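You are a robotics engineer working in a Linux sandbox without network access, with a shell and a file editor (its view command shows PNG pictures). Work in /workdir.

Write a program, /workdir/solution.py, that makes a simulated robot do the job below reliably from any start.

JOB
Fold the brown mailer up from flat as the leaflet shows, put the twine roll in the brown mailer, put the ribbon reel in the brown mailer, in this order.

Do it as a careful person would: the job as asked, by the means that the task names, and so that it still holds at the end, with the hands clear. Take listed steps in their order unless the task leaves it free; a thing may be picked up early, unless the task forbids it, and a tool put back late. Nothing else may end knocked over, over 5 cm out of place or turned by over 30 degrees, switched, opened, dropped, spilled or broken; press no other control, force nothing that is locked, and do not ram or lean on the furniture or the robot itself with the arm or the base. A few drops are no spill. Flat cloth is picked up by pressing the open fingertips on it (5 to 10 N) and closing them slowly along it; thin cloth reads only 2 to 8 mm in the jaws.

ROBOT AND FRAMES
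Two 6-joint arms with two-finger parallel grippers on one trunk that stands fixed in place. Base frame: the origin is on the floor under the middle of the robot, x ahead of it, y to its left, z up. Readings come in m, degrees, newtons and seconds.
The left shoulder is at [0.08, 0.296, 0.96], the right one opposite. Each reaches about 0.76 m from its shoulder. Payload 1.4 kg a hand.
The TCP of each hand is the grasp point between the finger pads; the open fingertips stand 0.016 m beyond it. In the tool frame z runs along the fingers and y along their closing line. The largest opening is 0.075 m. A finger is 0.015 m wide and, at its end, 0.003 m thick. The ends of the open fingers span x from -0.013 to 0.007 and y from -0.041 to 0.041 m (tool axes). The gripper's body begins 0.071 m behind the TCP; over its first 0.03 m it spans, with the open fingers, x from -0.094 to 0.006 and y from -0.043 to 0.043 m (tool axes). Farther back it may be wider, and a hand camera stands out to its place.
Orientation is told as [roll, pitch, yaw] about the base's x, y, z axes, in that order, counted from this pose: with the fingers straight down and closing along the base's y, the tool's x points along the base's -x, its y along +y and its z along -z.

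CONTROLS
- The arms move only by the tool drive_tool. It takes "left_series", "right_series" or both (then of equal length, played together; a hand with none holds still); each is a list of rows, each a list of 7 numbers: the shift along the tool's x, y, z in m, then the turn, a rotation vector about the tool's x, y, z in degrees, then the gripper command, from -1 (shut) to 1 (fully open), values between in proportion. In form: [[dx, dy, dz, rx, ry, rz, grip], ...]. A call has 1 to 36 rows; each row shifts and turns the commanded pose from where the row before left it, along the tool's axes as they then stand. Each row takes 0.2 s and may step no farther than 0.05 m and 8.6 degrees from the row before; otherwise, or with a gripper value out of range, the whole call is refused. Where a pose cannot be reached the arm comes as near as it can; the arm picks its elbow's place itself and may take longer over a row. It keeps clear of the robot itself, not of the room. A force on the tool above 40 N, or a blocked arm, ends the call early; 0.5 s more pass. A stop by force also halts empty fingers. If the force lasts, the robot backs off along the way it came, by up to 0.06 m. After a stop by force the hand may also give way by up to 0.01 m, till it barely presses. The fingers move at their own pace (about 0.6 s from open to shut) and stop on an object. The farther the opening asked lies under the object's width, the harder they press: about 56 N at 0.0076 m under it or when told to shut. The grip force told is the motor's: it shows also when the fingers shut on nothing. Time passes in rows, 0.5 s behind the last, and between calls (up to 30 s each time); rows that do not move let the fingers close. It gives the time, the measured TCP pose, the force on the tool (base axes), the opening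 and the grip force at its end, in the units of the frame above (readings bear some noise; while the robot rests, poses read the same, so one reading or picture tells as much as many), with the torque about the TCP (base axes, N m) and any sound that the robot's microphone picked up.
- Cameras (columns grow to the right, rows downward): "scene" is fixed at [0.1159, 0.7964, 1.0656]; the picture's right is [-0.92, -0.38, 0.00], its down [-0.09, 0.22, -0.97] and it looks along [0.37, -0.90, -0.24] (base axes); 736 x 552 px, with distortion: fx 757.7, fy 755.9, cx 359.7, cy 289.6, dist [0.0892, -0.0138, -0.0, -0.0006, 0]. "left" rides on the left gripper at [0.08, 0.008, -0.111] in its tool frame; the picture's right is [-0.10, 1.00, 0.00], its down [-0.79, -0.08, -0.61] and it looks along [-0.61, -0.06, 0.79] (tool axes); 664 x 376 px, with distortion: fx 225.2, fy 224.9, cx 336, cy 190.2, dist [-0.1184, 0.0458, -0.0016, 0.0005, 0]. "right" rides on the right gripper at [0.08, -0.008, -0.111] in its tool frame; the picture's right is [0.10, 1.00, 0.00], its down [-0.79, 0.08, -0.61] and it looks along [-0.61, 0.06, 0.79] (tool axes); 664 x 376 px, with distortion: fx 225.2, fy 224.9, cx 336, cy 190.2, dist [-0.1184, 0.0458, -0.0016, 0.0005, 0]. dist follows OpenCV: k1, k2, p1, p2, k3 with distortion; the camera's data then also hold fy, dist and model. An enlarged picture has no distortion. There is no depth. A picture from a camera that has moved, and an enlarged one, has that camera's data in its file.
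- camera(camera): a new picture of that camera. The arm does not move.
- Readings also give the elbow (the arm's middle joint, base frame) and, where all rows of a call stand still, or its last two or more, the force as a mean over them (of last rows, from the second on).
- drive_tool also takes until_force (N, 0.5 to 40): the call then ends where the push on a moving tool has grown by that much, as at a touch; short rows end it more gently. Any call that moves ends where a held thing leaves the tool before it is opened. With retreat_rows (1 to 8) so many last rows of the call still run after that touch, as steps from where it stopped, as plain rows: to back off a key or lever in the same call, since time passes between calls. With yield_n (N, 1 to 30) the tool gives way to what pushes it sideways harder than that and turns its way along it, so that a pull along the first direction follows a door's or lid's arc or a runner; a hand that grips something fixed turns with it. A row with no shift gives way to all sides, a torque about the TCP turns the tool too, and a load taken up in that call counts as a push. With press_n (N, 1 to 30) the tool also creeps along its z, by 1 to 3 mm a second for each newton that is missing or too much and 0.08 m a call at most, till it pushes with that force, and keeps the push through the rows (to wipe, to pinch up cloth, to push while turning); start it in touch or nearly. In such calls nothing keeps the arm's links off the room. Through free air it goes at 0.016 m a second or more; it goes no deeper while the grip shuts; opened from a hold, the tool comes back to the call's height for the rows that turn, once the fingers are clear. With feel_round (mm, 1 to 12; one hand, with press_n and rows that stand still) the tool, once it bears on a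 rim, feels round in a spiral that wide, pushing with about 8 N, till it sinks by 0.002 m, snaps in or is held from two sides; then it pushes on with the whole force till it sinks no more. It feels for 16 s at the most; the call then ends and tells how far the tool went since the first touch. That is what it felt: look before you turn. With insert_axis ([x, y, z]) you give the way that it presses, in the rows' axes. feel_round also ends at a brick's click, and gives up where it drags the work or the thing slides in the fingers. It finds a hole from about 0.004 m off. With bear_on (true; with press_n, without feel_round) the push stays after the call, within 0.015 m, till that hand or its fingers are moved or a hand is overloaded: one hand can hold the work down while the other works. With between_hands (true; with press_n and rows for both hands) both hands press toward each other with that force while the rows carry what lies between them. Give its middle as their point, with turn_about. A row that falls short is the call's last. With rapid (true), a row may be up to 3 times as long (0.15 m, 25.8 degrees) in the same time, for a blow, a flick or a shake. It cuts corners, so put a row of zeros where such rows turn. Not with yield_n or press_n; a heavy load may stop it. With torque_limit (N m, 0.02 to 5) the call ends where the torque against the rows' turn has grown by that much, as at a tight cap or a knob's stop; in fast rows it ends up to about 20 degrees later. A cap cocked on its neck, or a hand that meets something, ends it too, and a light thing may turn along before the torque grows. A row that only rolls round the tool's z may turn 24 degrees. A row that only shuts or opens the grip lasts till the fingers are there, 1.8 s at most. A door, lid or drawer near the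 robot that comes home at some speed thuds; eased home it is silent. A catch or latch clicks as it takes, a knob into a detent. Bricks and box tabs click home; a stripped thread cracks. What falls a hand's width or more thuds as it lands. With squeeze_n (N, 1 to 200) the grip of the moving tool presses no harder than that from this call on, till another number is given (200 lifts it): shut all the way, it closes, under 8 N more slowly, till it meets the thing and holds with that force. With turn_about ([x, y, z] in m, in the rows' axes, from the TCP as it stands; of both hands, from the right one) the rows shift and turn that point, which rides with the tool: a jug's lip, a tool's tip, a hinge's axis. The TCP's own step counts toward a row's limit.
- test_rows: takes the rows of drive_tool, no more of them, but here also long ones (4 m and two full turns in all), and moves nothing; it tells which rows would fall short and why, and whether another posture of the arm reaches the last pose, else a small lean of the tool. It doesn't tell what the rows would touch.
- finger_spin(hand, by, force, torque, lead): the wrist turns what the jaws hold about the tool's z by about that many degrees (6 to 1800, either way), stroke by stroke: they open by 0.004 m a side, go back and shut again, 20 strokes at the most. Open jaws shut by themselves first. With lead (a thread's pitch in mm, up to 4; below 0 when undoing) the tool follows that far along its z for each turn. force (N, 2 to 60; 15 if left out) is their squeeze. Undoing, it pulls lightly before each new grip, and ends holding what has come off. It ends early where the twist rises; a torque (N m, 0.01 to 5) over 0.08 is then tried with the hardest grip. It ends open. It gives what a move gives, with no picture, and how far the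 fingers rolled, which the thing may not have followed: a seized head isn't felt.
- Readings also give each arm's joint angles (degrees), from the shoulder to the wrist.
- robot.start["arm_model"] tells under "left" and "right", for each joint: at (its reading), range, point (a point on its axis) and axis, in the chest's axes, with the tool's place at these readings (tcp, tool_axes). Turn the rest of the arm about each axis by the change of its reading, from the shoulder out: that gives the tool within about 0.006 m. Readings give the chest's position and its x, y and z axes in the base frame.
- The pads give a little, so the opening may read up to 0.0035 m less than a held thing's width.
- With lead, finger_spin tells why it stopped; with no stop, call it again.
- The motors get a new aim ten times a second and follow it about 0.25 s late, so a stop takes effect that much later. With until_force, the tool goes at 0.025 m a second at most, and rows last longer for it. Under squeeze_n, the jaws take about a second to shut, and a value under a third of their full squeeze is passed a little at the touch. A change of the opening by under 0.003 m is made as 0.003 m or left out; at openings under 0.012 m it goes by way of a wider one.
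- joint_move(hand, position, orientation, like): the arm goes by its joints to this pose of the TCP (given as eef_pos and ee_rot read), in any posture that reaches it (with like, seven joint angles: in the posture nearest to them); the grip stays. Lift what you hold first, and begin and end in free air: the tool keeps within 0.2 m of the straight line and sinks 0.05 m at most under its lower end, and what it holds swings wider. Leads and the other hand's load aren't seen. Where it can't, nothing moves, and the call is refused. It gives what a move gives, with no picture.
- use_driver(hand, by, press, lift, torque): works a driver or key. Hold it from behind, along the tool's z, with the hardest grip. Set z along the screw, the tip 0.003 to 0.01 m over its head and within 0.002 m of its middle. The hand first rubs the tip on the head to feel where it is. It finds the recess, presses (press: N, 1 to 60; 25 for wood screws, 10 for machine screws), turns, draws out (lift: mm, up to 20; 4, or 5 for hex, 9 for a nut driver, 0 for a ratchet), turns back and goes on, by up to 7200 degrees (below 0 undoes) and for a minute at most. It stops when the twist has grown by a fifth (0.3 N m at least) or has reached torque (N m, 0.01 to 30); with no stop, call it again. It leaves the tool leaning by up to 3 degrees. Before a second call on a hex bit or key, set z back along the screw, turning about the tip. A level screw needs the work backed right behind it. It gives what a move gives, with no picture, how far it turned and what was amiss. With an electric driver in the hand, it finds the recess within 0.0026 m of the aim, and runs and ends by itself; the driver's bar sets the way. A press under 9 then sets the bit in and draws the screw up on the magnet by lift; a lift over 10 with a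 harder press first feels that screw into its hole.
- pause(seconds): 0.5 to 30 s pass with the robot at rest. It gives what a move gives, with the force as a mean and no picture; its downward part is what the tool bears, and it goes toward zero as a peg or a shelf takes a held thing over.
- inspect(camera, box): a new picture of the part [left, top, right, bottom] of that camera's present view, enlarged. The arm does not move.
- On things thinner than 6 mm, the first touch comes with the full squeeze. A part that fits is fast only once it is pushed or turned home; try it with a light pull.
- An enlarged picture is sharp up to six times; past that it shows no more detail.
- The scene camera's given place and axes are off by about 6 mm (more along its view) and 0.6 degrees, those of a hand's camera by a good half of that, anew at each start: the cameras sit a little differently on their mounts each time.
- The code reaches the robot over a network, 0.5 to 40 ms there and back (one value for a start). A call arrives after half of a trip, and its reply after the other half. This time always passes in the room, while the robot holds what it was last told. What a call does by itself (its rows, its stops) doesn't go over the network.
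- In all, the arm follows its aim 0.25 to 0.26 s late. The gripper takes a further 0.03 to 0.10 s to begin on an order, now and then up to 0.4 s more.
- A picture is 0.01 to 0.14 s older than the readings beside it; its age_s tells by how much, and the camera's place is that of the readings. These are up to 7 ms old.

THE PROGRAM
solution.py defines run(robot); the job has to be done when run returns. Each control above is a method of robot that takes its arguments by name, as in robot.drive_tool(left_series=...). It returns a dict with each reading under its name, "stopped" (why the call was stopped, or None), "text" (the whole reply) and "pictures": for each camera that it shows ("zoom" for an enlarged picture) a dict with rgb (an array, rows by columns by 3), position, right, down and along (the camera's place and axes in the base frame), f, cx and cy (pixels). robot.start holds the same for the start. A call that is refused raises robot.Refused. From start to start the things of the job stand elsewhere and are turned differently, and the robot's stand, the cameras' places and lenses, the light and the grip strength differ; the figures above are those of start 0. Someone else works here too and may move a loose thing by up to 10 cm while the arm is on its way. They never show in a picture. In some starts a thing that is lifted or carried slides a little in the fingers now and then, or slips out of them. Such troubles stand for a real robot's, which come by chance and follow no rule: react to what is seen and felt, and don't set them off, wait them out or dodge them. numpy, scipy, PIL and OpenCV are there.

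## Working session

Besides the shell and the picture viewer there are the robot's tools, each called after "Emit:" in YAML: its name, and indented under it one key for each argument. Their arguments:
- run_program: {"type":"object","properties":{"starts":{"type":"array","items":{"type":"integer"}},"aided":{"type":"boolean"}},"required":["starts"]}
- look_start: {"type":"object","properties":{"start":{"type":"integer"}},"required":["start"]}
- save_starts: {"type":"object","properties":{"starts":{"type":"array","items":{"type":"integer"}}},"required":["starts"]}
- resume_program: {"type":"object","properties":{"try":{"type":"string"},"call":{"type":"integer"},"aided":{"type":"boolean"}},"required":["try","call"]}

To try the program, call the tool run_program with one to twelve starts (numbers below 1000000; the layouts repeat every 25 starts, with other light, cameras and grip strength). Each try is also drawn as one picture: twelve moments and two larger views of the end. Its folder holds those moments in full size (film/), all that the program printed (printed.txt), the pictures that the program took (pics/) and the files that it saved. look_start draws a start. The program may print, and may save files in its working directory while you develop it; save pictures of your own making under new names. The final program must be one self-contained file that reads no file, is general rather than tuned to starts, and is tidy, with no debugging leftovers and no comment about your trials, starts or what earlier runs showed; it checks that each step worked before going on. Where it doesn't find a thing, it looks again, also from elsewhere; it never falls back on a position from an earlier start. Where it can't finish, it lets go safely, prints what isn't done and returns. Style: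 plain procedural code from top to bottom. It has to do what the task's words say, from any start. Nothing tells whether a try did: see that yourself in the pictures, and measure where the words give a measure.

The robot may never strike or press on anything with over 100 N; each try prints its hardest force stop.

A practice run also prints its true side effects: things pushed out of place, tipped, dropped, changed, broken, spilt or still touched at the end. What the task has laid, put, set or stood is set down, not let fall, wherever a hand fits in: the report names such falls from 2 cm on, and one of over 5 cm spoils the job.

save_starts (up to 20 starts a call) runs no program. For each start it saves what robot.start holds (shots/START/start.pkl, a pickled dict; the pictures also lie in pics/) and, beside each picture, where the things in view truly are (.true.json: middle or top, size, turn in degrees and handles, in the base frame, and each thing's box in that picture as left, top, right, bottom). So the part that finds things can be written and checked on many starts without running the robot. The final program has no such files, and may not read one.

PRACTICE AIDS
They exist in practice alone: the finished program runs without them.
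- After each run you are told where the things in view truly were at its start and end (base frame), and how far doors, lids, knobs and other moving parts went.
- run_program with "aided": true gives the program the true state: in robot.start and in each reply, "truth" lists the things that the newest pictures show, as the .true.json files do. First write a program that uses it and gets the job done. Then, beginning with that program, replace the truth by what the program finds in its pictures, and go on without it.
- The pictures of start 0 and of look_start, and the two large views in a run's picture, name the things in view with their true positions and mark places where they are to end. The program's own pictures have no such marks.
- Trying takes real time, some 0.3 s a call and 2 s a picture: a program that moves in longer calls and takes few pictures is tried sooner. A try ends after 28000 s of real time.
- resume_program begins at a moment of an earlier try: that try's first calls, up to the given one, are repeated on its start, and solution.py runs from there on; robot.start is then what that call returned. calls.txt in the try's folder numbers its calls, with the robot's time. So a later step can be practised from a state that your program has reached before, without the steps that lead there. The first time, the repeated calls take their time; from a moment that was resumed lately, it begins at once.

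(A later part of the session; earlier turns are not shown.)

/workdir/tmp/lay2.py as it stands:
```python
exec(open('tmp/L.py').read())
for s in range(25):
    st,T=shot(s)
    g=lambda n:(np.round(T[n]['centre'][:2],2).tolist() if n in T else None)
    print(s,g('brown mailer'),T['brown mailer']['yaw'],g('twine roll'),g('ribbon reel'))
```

```bash
cd /workdir && python3 tmp/lay2.py; cat tmp/L.py; cat mk.sh; for f in tmp/e1.py tmp/e2.py tmp/e3.py; do echo "--- $f"; cat $f; done; echo; ls -t tmp/*.py | head -8
```

```text
0 [0.5, 0.14] 169.0 [0.39, 0.31] [0.47, -0.16]
1 [0.45, -0.0] -104.0 [0.45, 0.3] [0.45, -0.25]
2 [0.47, -0.1] -18.0 [0.36, 0.21] [0.34, -0.37]
3 [0.49, -0.02] -95.0 [0.48, 0.25] [0.38, -0.28]
4 [0.48, 0.03] -81.0 [0.65, 0.24] [0.54, -0.25]
5 [0.38, -0.08] -137.0 [0.45, 0.18] [0.38, -0.38]
6 [0.44, -0.14] -55.0 [0.46, 0.23] [0.49, -0.39]
7 [0.47, -0.06] -99.0 [0.59, 0.18] [0.51, -0.32]
8 [0.4, -0.01] 32.0 [0.41, 0.33] [0.38, -0.29]
9 [0.41, 0.03] -8.0 [0.5, 0.34] [0.65, -0.2]
10 [0.4, 0.02] -76.0 [0.45, 0.28] [0.59, -0.15]
11 [0.36, -0.08] -109.0 [0.35, 0.26] [0.34, -0.33]
12 [0.51, 0.12] 52.0 [0.57, 0.31] [0.56, -0.14]
13 [0.42, 0.01] -22.0 [0.48, 0.33] [0.32, -0.25]
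14 [0.45, 0.1] -106.0 [0.41, 0.31] [0.53, -0.11]
15 [0.44, -0.09] -114.0 [0.58, 0.2] [0.47, -0.34]
16 [0.42, 0.14] 29.0 [0.38, 0.41] [0.47, -0.24]
17 [0.5, 0.08] -3.0 [0.44, 0.43] [0.56, -0.2]
18 [0.48, 0.19] 157.0 [0.51, 0.41] [0.5, -0.1]
19 [0.39, 0.11] 49.0 [0.4, 0.38] [0.4, -0.12]
20 [0.36, -0.04] -126.0 [0.38, 0.21] [0.37, -0.29]
21 [0.52, -0.14] 114.0 [0.44, 0.26] [0.34, -0.35]
22 [0.38, -0.05] -93.0 [0.46, 0.23] [0.5, -0.3]
23 [0.42, -0.12] 13.0 [0.4, 0.26] [0.3, -0.32]
24 [0.4, 0.1] -169.0 [0.31, 0.35] [0.5, -0.22]
import glob as _g
for _f in sorted(_g.glob('/workdir/src/[a-x]_*.py')): exec(compile(open(_f).read(),_f,'exec'))
#!/bin/bash
cat /workdir/src/[a-x]_*.py "$1" > /workdir/solution.py
--- tmp/e1.py

def run(robot):
    setup(Count(robot))
    for h in HANDS: jump(h,*home(h))
    print(calibrate(),S['X'][1]*1000,yaw_of(S['X']),S['offset'],S['mount'])
    S['folds']={}; tX(); mark('cal')
    h='left'; along=-30; lean=0; flip=False
    def hover():
        approach(h,aim(h,frame('front'),(along,-20,80),stance(0,0,lean,flip),opening=75)); cheat(h)
    for i in range(2):
        hover(); crack(h,'front',along,lean,flip)
    hover(); mark('cracked')
    pinch(h,'front',along,lean,flip); mark('pinched')
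    set_grip(h,50,still=2); rep('free')
--- tmp/e2.py

def run(robot):
    setup(Count(robot))
    rng=np.random.default_rng(1); log=[]
    for h in HANDS: jump(h,*home(h))
    for h in HANDS:
        s=SIDE[h]
        for k in range(14):
            while True:
                p=A(rng.uniform(.33,.5),-s*rng.uniform(0,.25),rng.uniform(.85,.9)); R=stance(s*rng.uniform(-20,70),s*rng.uniform(-10,50),rng.uniform(0,28))
                if inverse(h,p,R)[1]>12: break
            q0=inverse(h,*S['cmd'][h])[0]
            go(h,*swing(h,p,R),step=.04); log.append((h,0,q0,inverse(h,p,R)[0],joints(h),p,R,reading(h)))
            wait(.6); log.append((h,1,q0,inverse(h,p,R)[0],joints(h),p,R,reading(h)))
            for j in range(3):
                q0=inverse(h,*S['cmd'][h])[0]
                p=p+unit(rng.normal(size=3))*[.03,.012,.004][j]
                go(h,(p,R,None),step=.01,still=1); log.append((h,2+j,q0,inverse(h,p,R)[0],joints(h),p,R,reading(h)))
        retire(h)
    pickle.dump((S['arm'],log),open('log.pkl','wb'))
--- tmp/e3.py

def hover(h,flap,along,lean,flip,z=85):
    approach(h,aim(h,frame(flap),(along,-20,z),stance(0,0,lean,flip),opening=75),0.85); cheat(h)
def run(robot):
    restore(robot,'033','cracked')
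    h='left'; g=(-30,0,False)
    z=pinch(h,'front',*g)
    drag(h,g,z,flat_pose(.43,0,0)); let_go(h,g,z,42)
    hover(h,'front',*g); mark('station')
    z=pinch(h,'front',*g)
    for ang,holds in ((115,(0,30,30,60)),(136,(0,30,30))):
        for t in holds:
            go(h,*[held_wall(h,g,S['X'],a,z,push=(0,0,-2.5)) for a in np.linspace(90,ang,5)[1:]],turn=5,still=1); rep(f'over {ang} w{width(h):.1f}',h,frame('front'))
            for k in range(t//30): wait(30)
            go(h,*[held_wall(h,g,S['X'],a,z,push=(0,0,-1)) for a in np.linspace(ang,90,5)[1:]],turn=5,still=1)
            let_go(h,g,z,70); print('   held',t)
            cheat(h); z=pinch(h,'front',*g)

tmp/v8.py
tmp/pl.py
tmp/v9.py
tmp/v7.py
tmp/v6.py
tmp/v5.py
tmp/v4.py
tmp/e9.py
```

```bash
cd /workdir && cat runs/037_start9/printed.txt | cut -c1-170; echo ------; cat runs/038*/printed.txt | cut -c1-170 | head -40
```

```text
around | F19 | M[-2,4,-1] y0 t0  l:[-31,-25,4] f[-2,1,3]
scooped 2.8 | F87 | M[-2,6,0] y0 t0  l:[-30,2,38] f[12,-6,1]
pinched 2.7 | F87 | M[-3,6,0] y0 t0  l:[-30,3,38] f[0,0,2]
dragged 2.7 | F87 | M[-3,7,0] y-1 t1  l:[-31,4,38] f[-4,2,2]
  !! reach left [45. 71. 24. 84. 90. 45.]
let go | F45 | M[-2,18,0] y-1 t0 
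CUT None ['left hand out of reach, approached as far as the arm can: row 1 (row 1: joint 4 at its end (1 is at the shoulder); short by 0.026 m and 0.0 degrees)']
48.7
  seen right [415.87  37.23] -0.2 vs truth [-2.03 -1.03 -0.75] 0.6 202 1.02
== MARK station call 139 t 186.3
hold | F45 | M[2,1,-1] y-1 t0  l:[-23,71,-1] f[0,1,20]
  arc 45.2 | F51 | M[2,1,-1] y-1 t0  r:[-23,-27,30] f[0,0,-3]
  arc 65.2 | F66 | M[2,1,-1] y-1 t0  r:[-23,-18,37] f[0,-1,-6]
  arc 85.2 | F81 | M[2,1,-1] y-1 t0  r:[-23,-7,39] f[1,-3,-1]
  arc 105.2 | F98 | M[2,1,-1] y-1 t0  r:[-22,5,39] f[-4,-6,2]
  arc 125.2 | F118 | M[2,1,-1] y-1 t0  r:[-24,17,32] f[-2,-5,4]
over | F136 lfe-2 rfe-2 | M[2,1,-1] y-1 t0  r:[-24,26,25] f[-3,-6,6]
held | F137 lfe-5 rfe-5 | M[2,1,-1] y-1 t0  r:[-24,27,24] f[-1,-6,6]
back | F82 | M[2,1,-1] y-1 t0  r:[-23,-59,57] f[1,1,-1]
  seen right [416.86  35.74] -0.6 vs truth [-1.04 -2.52 -0.69] 0.2 196 0.99
== MARK front call 163 t 250.2
  seen left [417.13  40.57] -0.5 vs truth [-0.78  2.3  -2.06] 0.2 173 1.0
press | F82 | M[1,-2,0] y-0 t0  l:[1,22,-1] f[1,2,19]
top 65.5 16.9 | F81 tuck13 | M[1,5,0] y-0 t0  l:[-1,35,-10] f[-8,3,13]
cracked | F81 tuck13 | M[1,2,0] y-0 t0 
  seen left [417.08  44.77] -0.3 vs truth [-0.95  2.51 -2.08] 0.5 168 1.0
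press | F81 tuck13 | M[1,-3,0] y-0 t0  l:[1,22,-1] f[0,3,18]
top 63.4 50.5 | F81 tuck53 | M[1,-3,0] y-0 t0  l:[1,20,-2] f[5,-4,15]
cracked | F81 tuck24 | M[1,-7,0] y1 t0 
  seen left [416.78  40.  ] -0.2 vs truth [-1.1   2.73 -2.03] -0.4 169 1.01
== MARK tuck call 192 t 292.8
hold | F78 tuck24 | M[1,-3,-1] y0 t0  r:[5,60,-3] f[2,1,19]
  plough -188,4 | F78 tuck24 | M[1,-3,-1] y0 t0  l:[2,-188,1] f[-2,-2,0]
  plough -172,22 | F78 B2 lid2 tuck28 | M[1,-3,-1] y0 t0  l:[0,-176,18] f[-5,-6,-3]
  plough -150,65 | F78 B11 lid9 tuck31 | M[1,-3,-1] y0 t0  l:[-1,-157,58] f[-5,-4,-3]
  plough -110,120 | F78 B32 lid13 tuck31 | M[1,-3,-1] y0 t0  l:[-1,-116,113] f[1,-3,0]
  plough -60,100 | F78 B20 lid62 tuck25 | M[1,-3,-1] y0 t0  l:[-2,-61,114] f[0,-3,5]
  plough -25,55 | F78 B40 lid60 tuck25 | M[1,-3,-1] y0 t0  l:[-5,-35,55] f[1,-4,4]
  arc 70 | F78 B63 lid34 tuck25 | M[1,-3,-1] y0 t0  l:[-5,-20,46] f[7,-4,5]
  arc 90 | F78 B87 lid34 tuck25 | M[1,-3,-1] y0 t0  l:[-6,0,52] f[-2,-4,4]
  arc 110 | F78 B100 lid27 tuck29 | M[1,-3,-1] y0 t0  l:[-5,13,52] f[-1,-6,4]
  arc 130 | F78 B113 lid4 tuck45 | M[1,-3,-1] y0 t0  l:[-5,24,48] f[0,-5,7]
over | F78 B134 lid-25 tuck48 | M[1,-3,-1] y0 t0  l:[-4,36,34] f[2,-3,6]
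held | F77 B134 lid-26 tuck47 | M[1,-3,-1] y0 t0  l:[-4,36,34] f[-1,-2,6]
back | F77 B78 tuck24 | M[1,-3,-1] y0 t0  l:[2,-60,55] f[2,1,-2]
  seen scene [417.78  37.35] 0.2 vs truth [-0.09  0.09  0.43] 0.0 290 0.91
== MARK back call 223 t 370.9
------
right (28, 0, False) 0.75
  seen right [416.95  36.71] 0.2 vs truth [-0.93 -0.55 -0.34] 0.0 91 0.9
around | F77 B78 |   r:[28,-9,30] f[-1,-1,0]
scooped 2.7 | F90 B75 | M[0,-2,0] y-0 t0  r:[28,-4,28] f[-14,-9,1]
pinched 2.5 | F90 B75 | M[1,-2,-1] y-0 t0  r:[30,-3,29] f[11,8,1]
dragged 2.5 | F89 B71 | M[1,8,-1] y-0 t0  r:[28,4,28] f[0,2,2]
let go | F82 B71 tuck24 | M[1,8,-1] y-0 t0 
  seen right [424.72   9.55] -67.2 vs truth [-2.33 -1.41 -0.61] 0.6 107 0.95
right (-28, 0, True) 1
  seen right [425.06  12.26] -67.3 vs truth [-2.    1.3   0.62] 0.5 98 0.96
around | F82 B71 | M[2,1,-1] y-0 t0  r:[-29,-6,32] f[-1,1,0]
scooped 2.7 | F90 B71 | M[3,-4,-1] y-0 t0  r:[-29,-4,29] f[1,-4,2]
pinched 2.5 | F90 B71 | M[3,-4,-1] y-0 t0  r:[-29,-3,29] f[1,-3,2]
dragged 2.5 | F89 B70 | M[1,1,0] y1 t0  r:[-30,0,29] f[0,-2,2]
let go | F82 B70 tuck24 |  
  seen right [418.74   0.57] -89.1 vs truth [-1.94  1.42  0.32] 0.7 107 0.88
  seen scene [420.86  -1.48] -89.3 vs truth [ 0.18 -0.63  0.16] 0.5 381 1.0
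== MARK turned call 255 t 423.4
hold | F82 B70 |   l:[-11,41,2] f[0,0,21]
== MARK pinned call 260 t 434.3
  start | F82 B70 |   r:[89,-121,17] f[-3,0,5]
  ear 0 | F82 B79 rbe21 |   r:[58,-124,13] f[3,-1,1]
  ear 30 | F82 B83 rbe42 |   r:[38,-118,13] f[2,-1,-2]
  ear 60 | F82 B83 rbe70 |   r:[24,-105,12] f[4,-1,-1]
  ear 90 | F82 B70 rbe87 |   r:[16,-86,11] f[0,0,-1]
  ear 120 | F82 B60 rbe113 |   r:[21,-69,14] f[-1,-2,1]
  ear 140 | F82 B51 rbe132 |   r:[29,-59,13] f[-3,-1,1]
  ear 155 | F82 B44 rbe144 |   r:[35,-55,11] f[-4,-1,1]
  held | F81 B44 rbe144 |   r:[35,-55,12] f[-2,-2,-1]
ear done | F81 B60 rbe86 |   r:[19,-165,53] f[1,2,-5]
  start | F81 B60 |   r:[-88,-120,18] f[1,-1,0]
  ear 0 | F92 B60 rfe17 rbe86 |   r:[-55,-120,16] f[-4,0,3]
  ear 30 | F93 B60 rfe32 rbe86 |   r:[-40,-117,15] f[-3,-1,3]
  ear 60 | F86 B60 rfe63 rbe86 |   r:[-26,-105,14] f[-2,-2,1]
  ear 90 | F82 B60 rfe98 rbe86 |   r:[-20,-86,15] f[-5,-4,5]
  ear 120 | F78 B60 rfe136 rbe86 |   r:[-24,-66,16] f[2,-2,1]
  ear 140 | F77 B60 rfe162 rbe86 |   r:[-35,-56,12] f[1,-1,0]
  ear 155 | F74 B60 rfe172 rbe86 |   r:[-41,-52,12] f[0,-1,1]
  held | F74 B60 rfe172 rbe86 |   r:[-41,-52,13] f[2,0,-1]
ear done | F74 B60 rfe103 rbe86 |   r:[-24,-165,50] f[-3,2,-1]
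```

```bash
cd /workdir && cat runs/052*/printed.txt | cut -c1-170; echo -----; cat runs/050*/printed.txt | cut -c1-170 | head -50
```

```text
start | F82 B71 lid-3 tuck23 lfe86 lbe76 rfe68 rbe77 |  
  on ears w2.4 | lbe85 | M[4,2,0] y0 t0  l:[-10,4,22] f[1,-1,1]
  ears 14 w2.4 |  | M[5,4,-1] y0 t0  l:[-11,3,21] f[7,-5,6]
  ears 5 w2.9 | F86 B90 lbe87 | M[4,6,-1] y-1 t0  l:[-8,5,5] f[0,0,5]
  ears 3 w2.9 |  | M[4,6,0] y-1 t0  l:[-8,4,4] f[1,1,12]
clamp ears w2.2 | lfe88 | M[4,6,-1] y-1 t0  l:[-3,1,1] f[2,0,20]
== MARK clamped call 384 t 662.9
  seen right [422.32  -7.14] -90.3 vs truth [-4.24 -2.11 -2.2 ] 0.5 158 0.79
  start | ri16 | M[-2,4,-1] y-0 t0  r:[30,-126,24] f[1,-1,3]
  ear 60 | rbe79 |   r:[19,-101,24] f[1,0,0]
  ear 90 | rfe71 rbe101 |   r:[17,-84,26] f[1,0,4]
  ear 110 | rfe85 rbe117 |   r:[21,-72,27] f[-2,-1,2]
  ear 132 | rfe83 rbe143 |   r:[29,-60,30] f[-3,-1,2]
  held |  |   r:[29,-60,30] f[-2,0,1]
ear done | rfe67 rbe85 |   r:[27,-165,52] f[5,2,-7]
  start |  |   r:[-36,-128,26] f[0,-1,2]
  ear 60 | rfe68 |   r:[-20,-102,28] f[2,0,2]
  ear 90 | rfe102 |   r:[-20,-84,26] f[-2,-2,1]
  ear 110 | rfe130 |   r:[-21,-72,26] f[0,0,0]
  ear 132 | rfe161 |   r:[-31,-59,23] f[2,-1,-1]
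  held |  |   r:[-31,-59,24] f[2,0,0]
ear done | rfe97 |   r:[-34,-165,52] f[1,1,-2]
  seen right [423.58  -8.15] -90.6 vs truth [-2.98 -3.12 -2.23] 0.2 168 0.82
== MARK refolded call 415 t 720.7
  (-101, 2.5) w36 |  | M[-3,3,-1] y-0 t0  r:[-7,-103,3] f[-2,0,4]
  (-96, 24) w36 | ro6 rt3 ri21 | M[-3,3,0] y-0 t0  r:[-7,-96,24] f[2,0,-3]
  (-76, 32) w30 | ro10 rt5 ri26 |   r:[-8,-79,29] f[1,-1,-3]
radial 60.0 0
  deep w24.6 | ro24 rt3 ri18 |   r:[0,-55,26] f[-1,-4,0]
radial 54.7 -4.0
  deep w13.3 | ro27 |   r:[1,-50,25] f[-5,0,1]
radial 53.7 -4.5
  deep w13.2 |  |   r:[1,-49,25] f[0,-2,0]
  clamped w2.5 r52.2 | ro31 rt6 ri3 |   r:[1,-45,28] f[-2,-2,0]
  roll (27, 35) w2.7 | ro27 rt23 | M[-3,3,-1] y-0 t0  r:[2,-47,25] f[2,-1,0]
  roll (22, 20) w2.7 | ro20 rt47 |   r:[2,-50,20] f[3,-3,0]
  roll (17, 5) w2.7 | ro16 rt66 |   r:[2,-51,17] f[-3,-3,3]
  roll (12, -8) w2.7 | rw-2 ro11 rt82 ri4 |   r:[2,-51,13] f[-7,-5,6]
  roll (10, -18) w2.5 | rt91 |   r:[2,-51,14] f[0,-1,4]
  waited |  |  
rolled | ro9 rt51 ri15 |   r:[2,-69,78] f[5,3,-4]
== MARK curled call 433 t 747.7
  (-52, 3) w75 |  |   r:[-11,-49,5] f[0,-1,-2]
  (-46, 15) w75 | ro21 | M[-3,3,0] y-0 t0  r:[-9,-44,15] f[3,-1,-2]
  (-36, 28) w75 | ro34 |   r:[-8,-36,26] f[2,-3,-3]
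  (-22, 37) w75 | rbe87 ro59 |   r:[-9,-23,38] f[1,-3,2]
  (39, 58) w75 x[-0.05 -0.12] | rbe90 ro90 |   r:[-9,-2,40] f[-1,-2,2]
  (38, 56) w52 x[-0.13 -0.33] |  |   r:[-10,-1,40] f[2,-2,-3]
  (37, 38) w45 x[-0.24 -0.09] | rt65 ri19 | M[-3,3,-1] y-0 t0  r:[-12,-1,35] f[1,-1,-6]
  (36, 19) w34 x[-0.36 -0.04] | rt87 ri27 |   r:[-11,-1,36] f[-1,-3,6]
  (34, 0) w27 x[-0.58 -0.33] | rfe93 rt98 ri37 |   r:[-10,0,36] f[-2,-2,3]
  (24, 0) w26 x[-0.71 -0.55] | ri52 |   r:[-10,-1,26] f[-1,0,5]
CUT stopped in row 3 (right hand): the held thing left the tool; the comma []
  (14, 0) w25 x[-0.74  0.  ] | rfe89 rt84 ri78 | M[-2,6,0] y1 t1  r:[-14,-2,9] f[0,0,0]
  (14, 0) w19 x[-0.61  0.6 ] | rt77 ri92 | M[-2,6,0] y1 t0  r:[-14,-3,8] f[4,3,1]
  down 4 {'squeeze_n': 12} 17.1 g8.1 | rt75 ri96 |   r:[-9,5,10] f[0,0,3]
== MARK squeezed call 449 t 772.4
  down 10 {'squeeze_n': 20} 8.7 g32.3 | rt81 ri100 | M[-2,5,-1] y1 t0  r:[-13,3,6] f[1,1,4] heard: click
  down 18 {} 8.7 g32.8 |  |   r:[-16,3,4] f[1,2,12]
  down 0 {} 8.7 g32.2 |  |   r:[-10,2,9] f[0,1,-2]
  open |  | M[-2,5,0] y1 t0  r:[-11,2,11] f[0,-1,-2]
  up |  |   r:[-8,3,86] f[1,1,-2]
  seen right [429.11  -8.43] -89.7 vs truth [ 0.59 -2.34 -0.34] 0.1 192 0.92
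  seen scene [429.4   -5.89] -89.8 vs truth [0.87 0.2  0.26] 0.0 269 1.02
== MARK side call 460 t 783.2
-----
  upright | B93 | M[-5,0,-1] y-2 t0  r:[59,-75,31] f[3,0,-1]
straight | B78 |   r:[90,-165,70] f[10,-3,-2]
  upright | F93 | M[-5,1,-1] y-1 t0  r:[-61,-74,36] f[-4,-2,2]
straight | F82 lid-3 |   r:[-93,-164,68] f[-1,2,-4]
hold | F86 rfe69 |   r:[-10,-54,1] f[1,0,18]
  seen left [419.33  -2.19] -90.3 vs truth [-1.32 -0.35 -1.39] -0.5 151 0.76
  start |  |   l:[90,120,25] f[-2,2,3]
  ear 0 | B84 lbe21 |   l:[59,123,25] f[3,0,-2]
  ear 30 | B86 lbe44 |   l:[40,116,24] f[3,1,-2]
  ear 60 | lbe72 |   l:[25,103,22] f[-1,1,-1]
  ear 90 | B78 lbe100 |   l:[17,83,23] f[1,0,0]
  ear 110 | B75 lbe116 |   l:[20,70,28] f[0,1,1]
  ear 125 | B72 lbe127 |   l:[28,62,29] f[-4,2,1]
  held |  |   l:[28,62,29] f[0,2,1]
ear done | lbe76 |   l:[30,164,51] f[2,-1,-5]
  start |  |   l:[-88,119,25] f[1,3,4]
  ear 0 | lfe13 |   l:[-54,119,25] f[-3,0,0]
  ear 30 | lfe35 |   l:[-37,114,26] f[-3,0,1]
  ear 60 | lfe61 |   l:[-23,104,24] f[-3,2,1]
  ear 90 | lfe93 |   l:[-20,86,24] f[1,2,-2]
  ear 110 | lfe123 |   l:[-19,72,25] f[5,2,0]
  ear 125 | lfe144 |   l:[-23,62,26] f[5,0,-3]
  held |  |   l:[-24,62,25] f[2,1,1]
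ear done | lfe86 |   l:[-32,164,51] f[0,-2,-5]
  seen left [420.24  -1.03] -90.2 vs truth [-0.41  0.82 -0.68] 0.6 262 1.02
== MARK ears4 call 373 t 645.8
  on ears | F82 tuck23 |   l:[6,90,49] f[-1,1,1]
  ears 0.33 w38 |  |   l:[5,88,47] f[-1,2,2]
  ears 0.66 w32 | F81 B74 lfe88 lbe80 |   l:[3,85,46] f[-4,3,2]
  ears 1 w28 | F78 B77 lfe96 lbe90 |   l:[1,78,46] f[0,0,4]
hold ears |  |   l:[-1,78,43] f[-5,3,19]
  seen right [416.89  -4.12] -90.0 vs truth [-3.76 -2.27 -1.59] 0.8 167 0.85
  (-101, 2.5) w36 |  | M[-2,4,-1] y-1 t0  r:[-9,-101,2] f[0,-2,2]
  (-96, 24) w36 | ro5 rt3 ri21 |   r:[-9,-97,23] f[2,-1,-2]
  (-76, 32) w32 | ro10 rt6 ri26 | M[-2,4,0] y0 t0  r:[-8,-79,29] f[3,-2,-3]
radial 59.4 0
  deep w23.0 | lfe98 lbe92 lo5 ro12 rt4 ri20 | M[-3,5,6] y0 t4  r:[0,-54,28] f[-1,-2,0]
radial 54.5 -4.0
  deep w14.1 | ro10 | M[-3,5,8] y0 t5  r:[0,-49,26] f[-1,-3,1]
radial 54.4 -4.4
  deep w14.1 |  | M[-3,5,8] y0 t6  r:[0,-49,26] f[-2,-1,1]
  clamped w2.7 r51.0 | lfe93 lbe87 lo3 ro33 ri0 | M[-2,5,2] y0 t2  r:[1,-42,31] f[-5,-1,5]
  roll (27, 35) w2.8 | lfe91 lbe85 lo1 rfe74 ro43 rt9 | M[-2,5,-1] y0 t0  r:[1,-38,31] f[-2,0,2]
  roll (22, 20) w3.4 | rfe77 ro49 rt17 |   r:[1,-33,35] f[2,-2,7]
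  roll (17, 5) w5.9 | F80 ro32 rt54 |   r:[0,-43,26] f[-1,-3,10]
  roll (12, -8) w2.7 | B79 ro8 rt81 ri8 |   r:[1,-53,12] f[-1,-1,3]
  roll (10, -18) w2.5 | rt90 |   r:[0,-52,13] f[-3,-4,4]
  waited |  |  
rolled | ro13 rt50 ri14 | M[-2,5,0] y0 t0  r:[2,-69,78] f[1,1,-2]
== MARK curled call 408 t 695.0
```

```bash
cd /workdir && ls runs/037_start9 runs/052* | head -60; for f in e4 e5 e6 e7 e8 e9 e_cal3; do echo "--- $f"; cat tmp/$f.py; done
```

```text
runs/037_start9:
back.pkl
calls.txt
film
film.png
front.pkl
pics
printed.txt
solution.py
station.pkl
tuck.pkl
v004.pkl
v005.pkl
v006.pkl
v007.pkl
v008.pkl
v009.pkl

runs/052_start9:
calls.txt
clamped.pkl
curled.pkl
film
film.png
pics
printed.txt
refolded.pkl
side.pkl
solution.py
squeezed.pkl
v020.pkl
v021.pkl
v022.pkl
v023.pkl
--- e4

def run(robot):
    restore(robot,'033','cracked')
    h='left'; along,lean,flip=g=(-30,0,False)
    F=frame('front'); R, tip = stance(0, 0, lean, flip), (toe(lean), 0, 16)
    def point(y, z, opening, **more): return aim(h, F, (along, y, z), R, tip, opening, **more)
    go(h, point(-25, 80, 73), point(-25, 13, 73), still=1)
    go(h, point(-25, 3, 73, push=(0, 0, -2)), step=0.005, still=1); rep('around',h,F,tip)
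    for o in (50,40,32,24,16):
        go(h, point(-25, 3, o, push=(0, 0, -2)),still=2,squeeze_n=30); rep(f"o{o} w{width(h):.1f} g{S['last'][h+'_grip_force']}",h,F,tip)
    look(h)
    for z in (6,10,15,20,26,32,38):
        go(h, point(-25+z*.6, z, 0),still=1); rep(f"z{z} w{width(h):.1f} g{S['last'][h+'_grip_force']}",h,F,tip)
--- e5

def hover(h,flap,along,lean,flip,z=85):
    approach(h,aim(h,frame(flap),(along,-20,z),stance(0,0,lean,flip),opening=75),0.85); cheat(h)
def run(robot):
    restore(robot,'033','cracked')
    h='left'; g=(-30,0,False)
    z=pinch(h,'front',*g)
    drag(h,g,z,flat_pose(.42,0.02,0)); let_go(h,g,z,42); retire(h)
    # twine out of the way
    p=A(.493,.335,.757)
    approach(h,(*command(h,p+A(0,0,.08),DOWN),75)); go(h,(*command(h,p,DOWN),75),step=.015); set_grip(h,0,squeeze_n=15,still=4); print(width(h))
    q=A(.34,.40,.758); go(h,(*command(h,p+A(0,0,.05),DOWN),None),(*command(h,q+A(0,0,.05),DOWN),None),(*command(h,q,DOWN),None),step=.015); set_grip(h,75,still=2); retire(h)
    hover('right','front',-22,0,False)
    mark('station')
    raise_front('right'); cheat('right'); retire('right'); mark('front')
    F=frame('tuck'); flip=margin(h,F,[((0,0,0),stance(0,0,0,True))])>margin(h,F,[((0,0,0),stance(0,0,0,False))])
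    for i in range(2):
        hover(h,'tuck',0,0,flip); crack(h,'tuck',0,0,flip)
    hover(h,'tuck',0,0,flip); mark('tuck')
    raise_back('left'); retire('left'); retire('right'); cheat('scene'); mark('back')
--- e6

def hover(h,flap,along,lean,flip,z=85):
    approach(h,aim(h,frame(flap),(along,-20,z),stance(0,0,lean,flip),opening=75),0.85); cheat(h)
def run(robot):
    restore(robot,'037','back')
    goal=flat_pose(.42,0,-90); hands=['right']
    for i in range(3):
        h,g,share=choose_grasp(hands,goal); print(h,g,share)
        hover(h,'front',*g); z=pinch(h,'front',*g); drag(h,g,z,between(S['X'],goal,share)); let_go(h,g,z,80); cheat(h)
        if share==1: break
    retire(h); cheat('scene'); mark('turned')
    pin_floor('left'); mark('pinned')
    fold_ear('right',1); fold_ear('right',-1); cheat('right'); cheat('scene'); mark('ears')
--- e7

def run(robot):
    restore(robot,'044','ajar'); h='right'; S['loud']=0
    hh,F,(x,y),R=S['held']; S['off']=aim(hh, F, (x, y, 3), R), aim(hh, F, (x, y, 10), R), aim(hh, F, A(x, y, 3) - R[:, 2] * 75 / -R[2, 2], R)
    straighten(h,1); straighten(h,-1)
    unhold(); retire('left'); 
    hold('right', upright(), (-5,-50), stance(90,-8,32))
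    approach('left', side_point('left', -1, -130, 70, 52, 0), 0.85); cheat('left')
    fold_ear('left',1); fold_ear('left',-1); cheat('left'); unhold(); retire('right'); mark('ears4')
    hold_ears('left'); look('scene'); look('left')
    approach(h, side_point(h, -1, -130, 50, 52, 36), 0.83); cheat(h)
    roll_top(h); mark('curled');
    close_side(h); cheat(h); cheat('scene'); mark('side')
--- e8

def run(robot):
    restore(robot,'050','ears4'); h='right'; S['loud']=0; S['shown']={}; rep('start')
    clamp_ears('left'); mark('clamped')
    approach(h, side_point(h, -1, -130, 70, 52, 0), 0.83); cheat(h)
    fold_ear(h,1,70); fold_ear(h,-1,65)
    approach(h, side_point(h, -1, -130, 50, 52, 36), 0.83); cheat(h); mark('refolded')
    roll_top(h); mark('curled');
    close_side(h); cheat(h); cheat('scene'); mark('side')
--- e9

def run(robot):
    setup(Count(robot)); S['folds']={}
    T0=truth(); items={n:A(*T0[n]['centre']) for n in ('twine roll','ribbon reel') if n in T0}
    ok=calibrate(); print('cal',ok); mark('cal')
    if not ok: return
    keep(look('scene'))
    for h in HANDS:
        for lean,x,z in ((20,.31,.98),(30,.36,1.0)):
            approach(h,(A(x,-.30*SIDE[h],z),stance(0,0,lean),0)); keep(look(h)); items.update({n:A(*t['centre']) for n,t in truth().items() if n in ('twine roll','ribbon reel')})
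    keep(look('scene'))
    print(items)
    for h,n in (('left','twine roll'),('right','ribbon reel')):
        R=stance(0,0,25); p=items[n]-R[:,2]*.09
        approach(h,(*command(h,p,R),75)); keep(look(h)); print(n,truth().get(n,{}).get('centre'),S['gauge'][1])
        retire(h)
    pickle.dump((items,S['gauge']),open('items.pkl','wb'))
--- e_cal3

def run(robot):
    setup(robot); h='right'
    for hh in HANDS: jump(hh,*home(hh))
    for q in (A(52,31,96,30,96,-42),A(32,64,35,77,61,-54),A(38,62,37,79,81,-24),A(35,55,55,65,65,-50),A(32,64,35,77,61,-54)):
        p,R=forward(h,q)[:2]
        go(h,*swing(h,p,R,0),step=.045,still=1)
        for k in range(2):
            pic=look(h); F=sight_flat(pic,flat_pose(.409,.026,-8)); F and print(joints(h),S['last']['right_ft_force'],F['X'][1]*1000,rotvec(F['X'][0]),F['hits'])
            S['last']=robot.pause(seconds=2)
        look('scene')
```

```bash
cd /workdir && cat tmp/cd.py tmp/pl.py tmp/v8.py tmp/v9.py | cut -c1-220
```

```text
exec(open('tmp/L.py').read())
from scipy.spatial import ConvexHull
D,_=pickle.load(open('runs/037_start9/back.pkl','rb')); S.update(D)
def lumps(opening):
    def block(xs,ys,zs): return [(x,y,z) for x in xs for y in ys for z in zs]
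    parts=[block((-94,6),(-44,44),(-71,-101)),block((-78,-10),(-34,34),(-101,-200)),block((-20,90),(-6,6),(-112,-128)),block((72,108),(-18,18),(-102,-138))]
    for s in (-1,1):
        lv=[block(xs,(s*opening/2,s*(opening/2+t)),(z,)) for xs,t,z in (((-10,1),3,16),((-33,3),11,-15),((-50,4),14,-26),((-90,5),18,-41),((-92,6),24,-71))]
        parts+=[a+b for a,b in zip(lv,lv[1:])]
    return [np.array(p,float) for p in parts]
_H={}
def hulls(o):
    o=round(o)
    if o not in _H: _H[o]=[ConvexHull(p).equations for p in lumps(o)]
    return _H[o]
PTS={}
for n,p in BLANK.items():
    l=(p['loops'][0][:,:2]*1000).astype(np.float32); lo,hi=l.min(0),l.max(0)
    g=[(u,v,1.5) for u in np.arange(lo[0],hi[0],4) for v in np.arange(lo[1],hi[1],4) if cv2.pointPolygonTest(l,(float(u),float(v)),False)>0]
    PTS[n]=np.vstack([np.array(g).reshape(-1,3)/1000,p['points']])
def dist(p,R,o,P):
    Q=(P-p)@R*1000
    d=np.min([(Q@e[:,:3].T+e[:,3]).max(1) for e in hulls(o)],0)-1.5
    return d
def clear(p,R,o,X,folds):
    T=panels(X,folds); out={}
    for n,(Rn,t) in T.items():
        d=dist(p,R,o,PTS[n]@Rn.T+t); i=d.argmin(); out[n]=(d[i],PTS[n][i]*1000)
    out['table']=(min((l@R.T)[:,2].min() for l in lumps(o))+(p[2]-TABLE)*1000,None)
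    return out
def hands_gap(a,b):
    (p,R,o),(q,Q,w)=a,b
    P=np.vstack([(l[:,None]*t+l[None]*(1-t)).reshape(-1,3) for l in lumps(w) for t in (.25,.5,1)])/1000@Q.T+q
    return dist(p,R,o,P).min()+1.5
XE=flat_pose(.42,0,-90); FE=(np.eye(3),XE[1])
exec(open('tmp/cd.py').read())
import itertools
fo={'front':89,'back':90,'lid':0,'tuck':26}
for h in HANDS: fo.update({h+' outer':90,h+' top':81,h+' inner':99,h+' front ear':90,h+' back ear':90})
T=panels(XE,fo); G={'walls':[],'lid':[]}
for n,(Rn,t) in T.items():
    if n=='base': continue
    P=PTS[n]@Rn.T+t; G['lid' if n in('lid','tuck') or 'wing' in n else 'walls'].append(P[P[:,2]>TABLE+.018])
G={k:np.vstack(v) for k,v in G.items()}
print('inner wall at u',(PTS['right inner']@T['right inner'][0].T+T['right inner'][1])[:,1].max()*1000)
def test(h,name,u,v,az,lean,grip,other=None):
    r,H,_=THINGS[name]; R=stance(az,0,lean); o=2000*r+8; out={k:99 for k in G}; out['o']=99
    for dz in (0,25,50,75):
        p,_=tool_pose(FE,(v,-u,3+grip+dz),R,(-4,0,16))
        for k in G: out[k]=min(out[k],dist(p,R,o,G[k]).min())
        if other is not None and dz==0:
            C=np.array([XE[1]+A(other[1]+25*cos(a),-other[0]+25*sin(a),z)/1000 for a in range(0,360,15) for z in (10,20,30,37)])
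            out['o']=dist(p,R,o,C).min()+1.5
    return out,inverse(h,p,R)[1]
res=[]
for u,v,az,lean,grip in itertools.product((-30,-40,-48),(-14,-7,0,7),(0,-20,-45,-70,-90,20,45),(0,15,30),(20,)):
    o,m=test('left','twine roll',u,v,az,lean,grip); res.append((min(o['walls'],o['lid']),u,v,az,lean,grip,round(o['walls']),round(o['lid']),round(m)))
res.sort(reverse=True)
for u in (-30,-40,-48):
    print([tuple(round(x) for x in r) for r in res if r[1]==u][:4])
for tw in ((-40,-7),(-48,-7),(-40,7)):
    res=[]
    for u,v,az,lean in itertools.product((20,26,32,40),(-14,-7,0,7),(0,-20,20,45,90),(15,30,38)):
        o,m=test('right','ribbon reel',u,v,az,lean,6,tw); res.append((min(o.values()),u,v,az,lean,round(o['walls']),round(o['lid']),round(o['o']),round(m)))
    res.sort(reverse=True); print(tw,[tuple(round(x) for x in r) for r in res][:5])
exec(open('tmp/L.py').read())
import glob,json,sys,time
def load(f):
    pic,X,folds,D=pickle.load(open(f,'rb')); S.update(D); read_colours(pic); pic['robot']=robot_mask(pic); return prepare(pic)
for s in (0,2,4,11,12,16,17,18,21,23,24):
    items,(Q,d)=pickle.load(open(f'runs/053_start{s}/items.pkl','rb'))
    P={k:load(f'runs/053_start{s}/v{k:03d}.pkl') for k in (2,3,4,5)}
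    S['at']={name:(Q@items[name]+d)[:2] for name in items}
    survey([P[k] for k in (2,3,4,5)]); print(s,'edges',np.round(S['edges'],3), [[round(spot(p,n)[0],2) for p in P.values()] for n in THINGS])
R=stance(0,0,25); p=A(.285,-.317,.83); q=inverse('right',p,R); print(q,forward('right',q[0])[2])
exec(open('tmp/L.py').read())
def load(f):
    pic,X,folds,D=pickle.load(open(f,'rb')); S.update(D); read_colours(pic); pic['robot']=robot_mask(pic); return prepare(pic)
ims=[]
for s,k,name in ((2,7,0),(21,7,0),(24,7,0),(21,2,0),(4,2,0),(21,8,1),(24,4,1),(17,4,1)):
    name=list(THINGS)[name]; R,H=THINGS[name]
    items,(Q,d)=pickle.load(open(f'runs/053_start{s}/items.pkl','rb')); pic=load(f'runs/053_start{s}/v{k:03d}.pkl')
    c=Q@items[name]+d; c[2]=TABLE; q=project(pic,c+A(0,0,H/2))[0].astype(int); k=3
    for layer in (pic['rgb'][...,::-1],pic['warm']*400+60,pic['bright']*110,pic['red']*500+100):
        im=np.clip(layer,0,255).astype(np.uint8); im=im if im.ndim==3 else np.dstack([im]*3)
        im=cv2.resize(np.pad(im,((45,45),(45,45),(0,0)))[q[1]:q[1]+90,q[0]:q[0]+90],None,fx=k,fy=k)
        for z in (0,H):
            for p in project(pic,c+A(*[(R*cos(a),R*sin(a),z) for a in range(0,360,15)])): cv2.circle(im,tuple(((p-q+45+.5)*k).astype(int).tolist()),1,(0,0,255),-1)
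        ims.append(im)
    print(s,table_light(pic))
mont(ims,8,230)
```

```bash
cd /workdir && for r in 039 042 043 044; do echo "=== $r"; awk '/^def run/{f=1} f' runs/${r}_*/solution.py; cat runs/${r}_*/printed.txt | cut -c1-150 | head -48; done
```

```text
=== 039
def run(robot):
    restore(robot,'038','ears')
    h='right'; cheat(h)
    straighten_back(h)
    unhold(); hold('left', upright(), (-5, 50), stance(-90, 8, 32))
    for i in range(2):
        hover(h,'right inner',-20,25,False); crack(h,'right inner',-20,25,False)
    hover(h,'right inner',-20,25,False); mark('ajar')
    roll_side(h); cheat(h); cheat('scene'); mark('side')
  seen right [417.91  -5.01] -89.4 vs truth [-2.77 -4.16 -1.09] 0.4 279 1.02
  upright | F74 B93 rfe103 rbe86 | M[-4,3,-1] y-0 t0  r:[63,-74,30] f[7,0,-2]
straight | F74 B77 lid-4 rbe86 | M[-4,3,-1] y-0 t0  r:[93,-166,69] f[-10,4,2]
hold | F74 B77 rbe86 | M[-3,4,-1] y-0 t0  l:[-11,56,3] f[-2,2,24]
  seen right [419.16  -5.89] -89.1 vs truth [-2.5  -4.01 -1.43] 0.7 218 0.99
press | F74 B77 rfe103 rbe86 | M[-4,3,-1] y-1 t0  r:[-33,17,-2] f[-2,4,20]
top 55.9 52.2 | F74 B77 rfe103 rbe86 rt7 ri29 | M[-4,3,-1] y-1 t0  r:[-27,12,0] f[-3,-2,20]
cracked | F74 B77 rfe103 rbe86 ri8 | M[-4,3,-1] y-1 t0 
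  seen right [419.98  -7.14] -89.2 vs truth [-1.67 -5.26 -1.28] 0.6 219 0.97
press | F74 B77 rfe103 rbe86 ri8 | M[-5,2,-1] y-1 t0  r:[-32,17,-2] f[-1,4,20]
top 49.0 47.5 | F74 B77 rfe103 rbe86 ri42 | M[-5,2,-1] y-1 t0  r:[-26,8,1] f[-3,-7,21]
cracked | F74 B77 rfe103 rbe86 ri16 | M[-5,2,-1] y-1 t0 
  seen right [420.12  -7.24] -89.3 vs truth [-1.54 -5.37 -1.39] 0.5 220 0.98
== MARK ajar call 337 t 563.8
  plough -100,4 | F74 B77 rbe86 ri17 | M[-5,2,-1] y-1 t0  r:[4,-104,1] f[2,1,3]
  plough -85,12 | F74 B77 rfe103 rbe86 ro3 rt4 ri23 | M[-5,2,-1] y-1 t0  r:[4,-91,7] f[0,-1,0]
  plough -60,20 | F74 B77 rfe103 rbe86 ro11 rt10 ri34 | M[-5,2,-1] y-1 t0  r:[5,-66,16] f[1,-2,-2]
  plough -36,24 | F74 B77 rfe103 rbe86 ro14 rt12 ri36 | M[-5,2,-1] y-1 t0  r:[8,-58,15] f[1,-9,-1]
  arc 50 | F74 B77 rfe103 rbe86 ro44 rt3 ri18 | M[-5,2,-1] y-1 t0  r:[12,-38,33] f[2,-5,3]
  arc 70 | F74 B77 rfe103 rbe86 ro61 ri17 | M[-5,2,-1] y-1 t0  r:[9,-24,39] f[2,-2,-3]
  arc 90 | F74 B77 rfe103 rbe88 ro84 ri17 | M[-5,2,-1] y-1 t0  r:[8,-7,42] f[-1,-1,-1]
  roll 55,55,0.3 | F74 B77 rfe103 rbe88 ro84 ri17 | M[-5,2,-1] y-1 t0  r:[2,-5,47] f[1,-1,-3]
  roll 47,55,20.2 | F74 B77 rfe104 rbe107 ro94 ri17 | M[-5,2,-1] y-1 t0  r:[1,-4,47] f[0,-3,0]
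  roll 36,55,42.0 | F72 B74 rfe130 rbe135 ro99 rt7 ri18 | M[-5,3,-1] y0 t0  r:[3,-1,46] f[-1,-5,1]
  roll 35,40,42.0 | F69 B68 rfe150 rbe149 ro106 rt13 ri21 | M[-5,3,-1] y0 t0  r:[4,4,48] f[-3,-8,3]
  roll 34,20,42.1 | F65 B63 rfe141 rbe138 ro106 rt45 ri26 | M[-5,3,-1] y0 t0  r:[6,24,54] f[-4,-2,5]
  roll 33,0,42.1 | F64 B63 rfe140 rbe134 ro105 rt56 ri36 | M[-5,3,-1] y0 t0  r:[10,34,48] f[-3,-3,6]
  roll 24,0,39.8 | F64 B63 rfe141 rbe134 ro105 rt50 ri44 | M[-5,3,-1] y0 t0  r:[12,32,48] f[-3,0,12]
  roll 22,0,38.2 | F64 B63 rfe141 rbe134 ro105 rt48 ri46 | M[-5,3,-1] y0 t0  r:[11,31,47] f[-4,-1,12]
  squeezed 0.0 | F64 B63 rfe140 rbe135 ro105 rt48 ri46 | M[-5,3,-1] y0 t0  r:[18,25,57] f[-5,-1,12]
  open | F64 B62 rfe127 rbe123 ro103 rt55 ri27 | M[-7,4,-1] y1 t0  r:[19,34,60] f[-5,0,13]
  up | F66 B62 rfe103 rbe88 ro78 rt32 ri31 | M[-7,4,-1] y1 t0  r:[2,3,87] f[3,2,-4]
  seen right [424.    -3.01] -88.0 vs truth [ 0.28 -3.08 -0.24] -0.2 183 0.95
  seen scene [424.69  -0.24] -87.8 vs truth [ 0.97 -0.3  -0.  ] -0.0 289 1.02
== MARK side call 368 t 598.1
=== 042
def run(robot):
    restore(robot,'039','ajar'); h='right'
    roll_side(h); cheat(h); cheat('scene'); mark('side')
  (-110, 2.5) w0 | F74 B77 rbe86 ri15 | M[-5,2,-1] y-1 t0  r:[-1,-110,3] f[-1,-2,1]
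  (-104, 16) w0 | rt3 ri22 |   r:[-1,-107,12] f[1,-3,-2]
  (-92, 36) w0 | rfe103 ro4 rt8 ri32 |   r:[0,-98,31] f[0,-2,0]
  (-63, 60) w0 | ro11 rt14 ri53 |   r:[1,-69,55] f[0,-1,-2]
  (-33, 72) w25 | ro20 ri75 |   r:[1,-41,65] f[-4,-3,-1]
  (-3, 77) w55 | ro10 rt5 ri69 |   r:[-2,-7,74] f[-1,-2,1]
  (23, 68) w58 | ro12 rt8 ri86 |   r:[-2,17,65] f[-1,-2,1]
  (35, 51) w55 | ro4 ri114 |   r:[-2,29,49] f[-1,-1,2]
  (33, 38) w44 | ri133 |   r:[-3,26,34] f[-1,-1,2]
  (26, 27) w32 | ri149 |   r:[-4,19,23] f[-1,-1,2]
  (18, 20) w22 | rfe98 ro5 rt11 ri155 |   r:[-3,13,18] f[-2,-1,2]
  squeezed 2.0 |  |   r:[2,0,18] f[-4,-4,3]
  open | rfe84 rt9 |   r:[4,2,23] f[1,1,0]
  up | ro9 rt3 ri90 |   r:[4,1,87] f[0,0,-2]
  seen right [421.72  -3.54] -89.4 vs truth [ 0.06 -1.66 -0.83] 0.4 205 1.01
  seen scene [422.28  -1.83] -89.2 vs truth [0.63 0.04 0.16] 0.5 244 1.0
== MARK side call 362 t 594.8
=== 043
def run(robot):
    restore(robot,'042','side'); h='right'
    raise_side(h); mark('raised'); close_side(h); cheat(h); cheat('scene'); mark('side')
  (-58, 3) |  |   r:[-1,-58,2] f[0,-2,1]
  (-50, 15) | ro18 |   r:[-1,-55,11] f[1,-4,-2]
  (-36, 30) | ro41 |   r:[2,-41,28] f[2,-3,1]
  (-20, 42) | ro64 |   r:[2,-24,37] f[4,-2,-5]
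  (-4, 46) | rfe89 rbe89 ro88 |   r:[0,-7,42] f[0,-2,-2]
  (2, 46) | rfe96 rbe98 ro92 |   r:[0,-4,41] f[0,-4,-1]
waited | rfe98 rbe100 |   r:[0,-3,41] f[0,-4,-1]
raised | rbe86 ro53 |   r:[0,-62,27] f[0,0,2]
== MARK raised call 372 t 626.0
  (-36, 29) w48 | ro56 |   r:[2,-37,29] f[-1,-1,1]
  (-21, 37) w42 | ro66 ri100 |   r:[-1,-20,35] f[1,-1,-1]
  (-4, 38) w38 | F76 rfe118 rbe89 ro88 ri107 |   r:[0,-5,36] f[-1,-2,1]
CUT stopped in row 6 (right hand): the held thing left the tool; the comma []
  (-2, 30) w32 | F80 rfe131 rbe105 ro94 rt5 ri105 |   r:[3,-1,46] f[1,0,1]
  (-2, 22) w23 | B75 rfe132 rbe111 rt3 ri107 | M[-10,8,-1] y0 t0  r:[10,11,50] f[-6,-5,14]
  (-2, 20) w22 | rfe131 rt-3 ri113 |   r:[11,9,50] f[-10,-7,16]
  squeezed 21.7 | rt-5 ri115 |   r:[16,20,53] f[-7,-3,17]
== MARK squeezed call 383 t 640.6
  down 21.6 | rfe126 rbe108 rt-3 | M[-11,8,-1] y0 t0  r:[11,20,44] f[-5,-2,28]
  eased 21.6 |  |   r:[16,20,52] f[-6,-4,20]
  open | F82 rbe103 rt4 ri109 | M[-11,9,-1] y0 t0  r:[19,22,50] f[-4,0,10]
  up | F79 rfe103 rbe86 ro54 rt2 ri91 | M[-12,-4,-1] y-3 t0  r:[1,6,85] f[-1,0,-2]
  seen right [418.72   7.73] -92.3 vs truth [ 0.69 -2.52 -0.02] -0.5 170 0.88
  seen scene [418.53  10.67] -91.9 vs truth [0.5  0.43 0.02] -0.1 251 1.02
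== MARK side call 390 t 648.2
=== 044
def run(robot):
    restore(robot,'038','turned'); h='right'; S['loud']=1
    hold('left', upright(), (-5, 50), stance(-90, 8, 32))
    fold_ear(h,1); fold_ear(h,-1); mark('ears')
    for i in range(2):
        hover(h,h+' inner',-20,25,False); crack(h,h+' inner',-20,25,False)
    hover(h,h+' inner',-20,25,False); mark('ajar')
    curl_side(h); mark('curled')
    raise_side(h); mark('raised'); close_side(h); cheat(h); cheat('scene'); mark('side')
hold | F82 B70 |   l:[-11,57,2] f[-2,1,23]
  start |  |   r:[88,-121,25] f[-6,-2,5]
  ear 0 | B85 rbe17 |   r:[60,-122,29] f[0,0,-4]
  ear 30 | B87 rbe40 |   r:[40,-117,27] f[3,0,-1]
  ear 60 | rbe69 |   r:[25,-106,23] f[1,-1,1]
  ear 90 | B77 rbe101 |   r:[16,-85,23] f[0,-2,-2]
  ear 110 | B76 rbe117 |   r:[19,-72,26] f[-1,-2,1]
  ear 125 | B70 rbe130 |   r:[27,-64,30] f[-2,-2,2]
  held |  |   r:[27,-63,30] f[-1,-1,0]
ear done | rbe77 |   r:[26,-165,51] f[-2,2,-6]
  start |  |   r:[-89,-120,25] f[0,-2,3]
  ear 0 | F89 rfe15 |   r:[-56,-120,26] f[-6,0,2]
  ear 30 | F94 rfe30 |   r:[-41,-116,25] f[-5,0,2]
  ear 60 | F90 rfe64 |   r:[-26,-104,24] f[-2,-2,1]
  ear 90 | F81 rfe96 |   r:[-18,-87,25] f[-3,-3,2]
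  ear 110 | F76 rfe122 |   r:[-21,-71,26] f[-1,-1,2]
  ear 125 | F74 rfe139 |   r:[-27,-63,25] f[2,-1,-1]
  held |  |   r:[-27,-63,25] f[1,-1,-1]
ear done | rfe83 |   r:[-33,-165,51] f[-1,1,-1]
== MARK ears call 285 t 489.1
  seen right [418.67  -5.45] -89.0 vs truth [-1.98 -3.6  -1.43] 0.8 213 0.95
press |  | M[-4,2,-1] y-1 t0  r:[-32,18,-1] f[-1,4,19]
top 52.8 47.2 | ri34 |   r:[-28,8,0] f[0,-4,21]
cracked | ri9 |  
  seen right [419.35  -6.61] -89.3 vs truth [-1.31 -4.77 -1.21] 0.5 215 0.96
press |  | M[-5,1,-1] y-0 t0  r:[-32,17,-2] f[0,5,19]
top 49.0 47.3 | rfe84 ri43 |   r:[-27,8,1] f[-2,-5,19]
cracked | rfe83 ri16 |  
  seen right [419.42  -6.59] -89.3 vs truth [-1.23 -4.75 -1.26] 0.5 217 0.96
== MARK ajar call 314 t 532.6
  (-110, 2.5) |  | M[-5,1,-1] y-1 t0  r:[0,-110,3] f[-1,-3,0]
  (-104, 16) | rt3 ri22 |   r:[0,-107,13] f[0,-2,-1]
  (-92, 36) | ro4 rt8 ri33 |   r:[0,-96,33] f[-5,-4,1]
  (-63, 60) | ro11 rt14 ri54 |   r:[1,-68,56] f[-1,-2,-2]
  (-38, 66) | ro17 ri77 |   r:[1,-45,61] f[0,-2,-1]
  (-24, 45) | ro10 ri112 |   r:[0,-29,44] f[1,-3,2]
  (-20, 24) | ro-0 rt10 ri142 | M[-5,2,-1] y-1 t0  r:[0,-23,23] f[0,-2,3]
waited |  |  
curled | ro3 rt2 ri85 |  
== MARK curled call 328 t 563.9
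  (-58, 3) |  |   r:[-1,-61,3] f[0,-4,1]
  (-50, 15) | ro8 |   r:[0,-59,10] f[1,-6,-2]
  (-36, 30) | ro6 rt5 ri125 |   r:[3,-38,30] f[2,-1,-1]
  (-20, 42) | ri128 |   r:[1,-18,45] f[1,-1,-2]
  (-3, 46) | ro3 rt1 ri85 |   r:[-5,1,46] f[2,0,-1]
waited |  |   r:[-5,1,46] f[0,0,-2]
raised | ro0 rt-3 ri50 |   r:[0,-61,30] f[-2,0,1]
== MARK raised call 337 t 593.2
```

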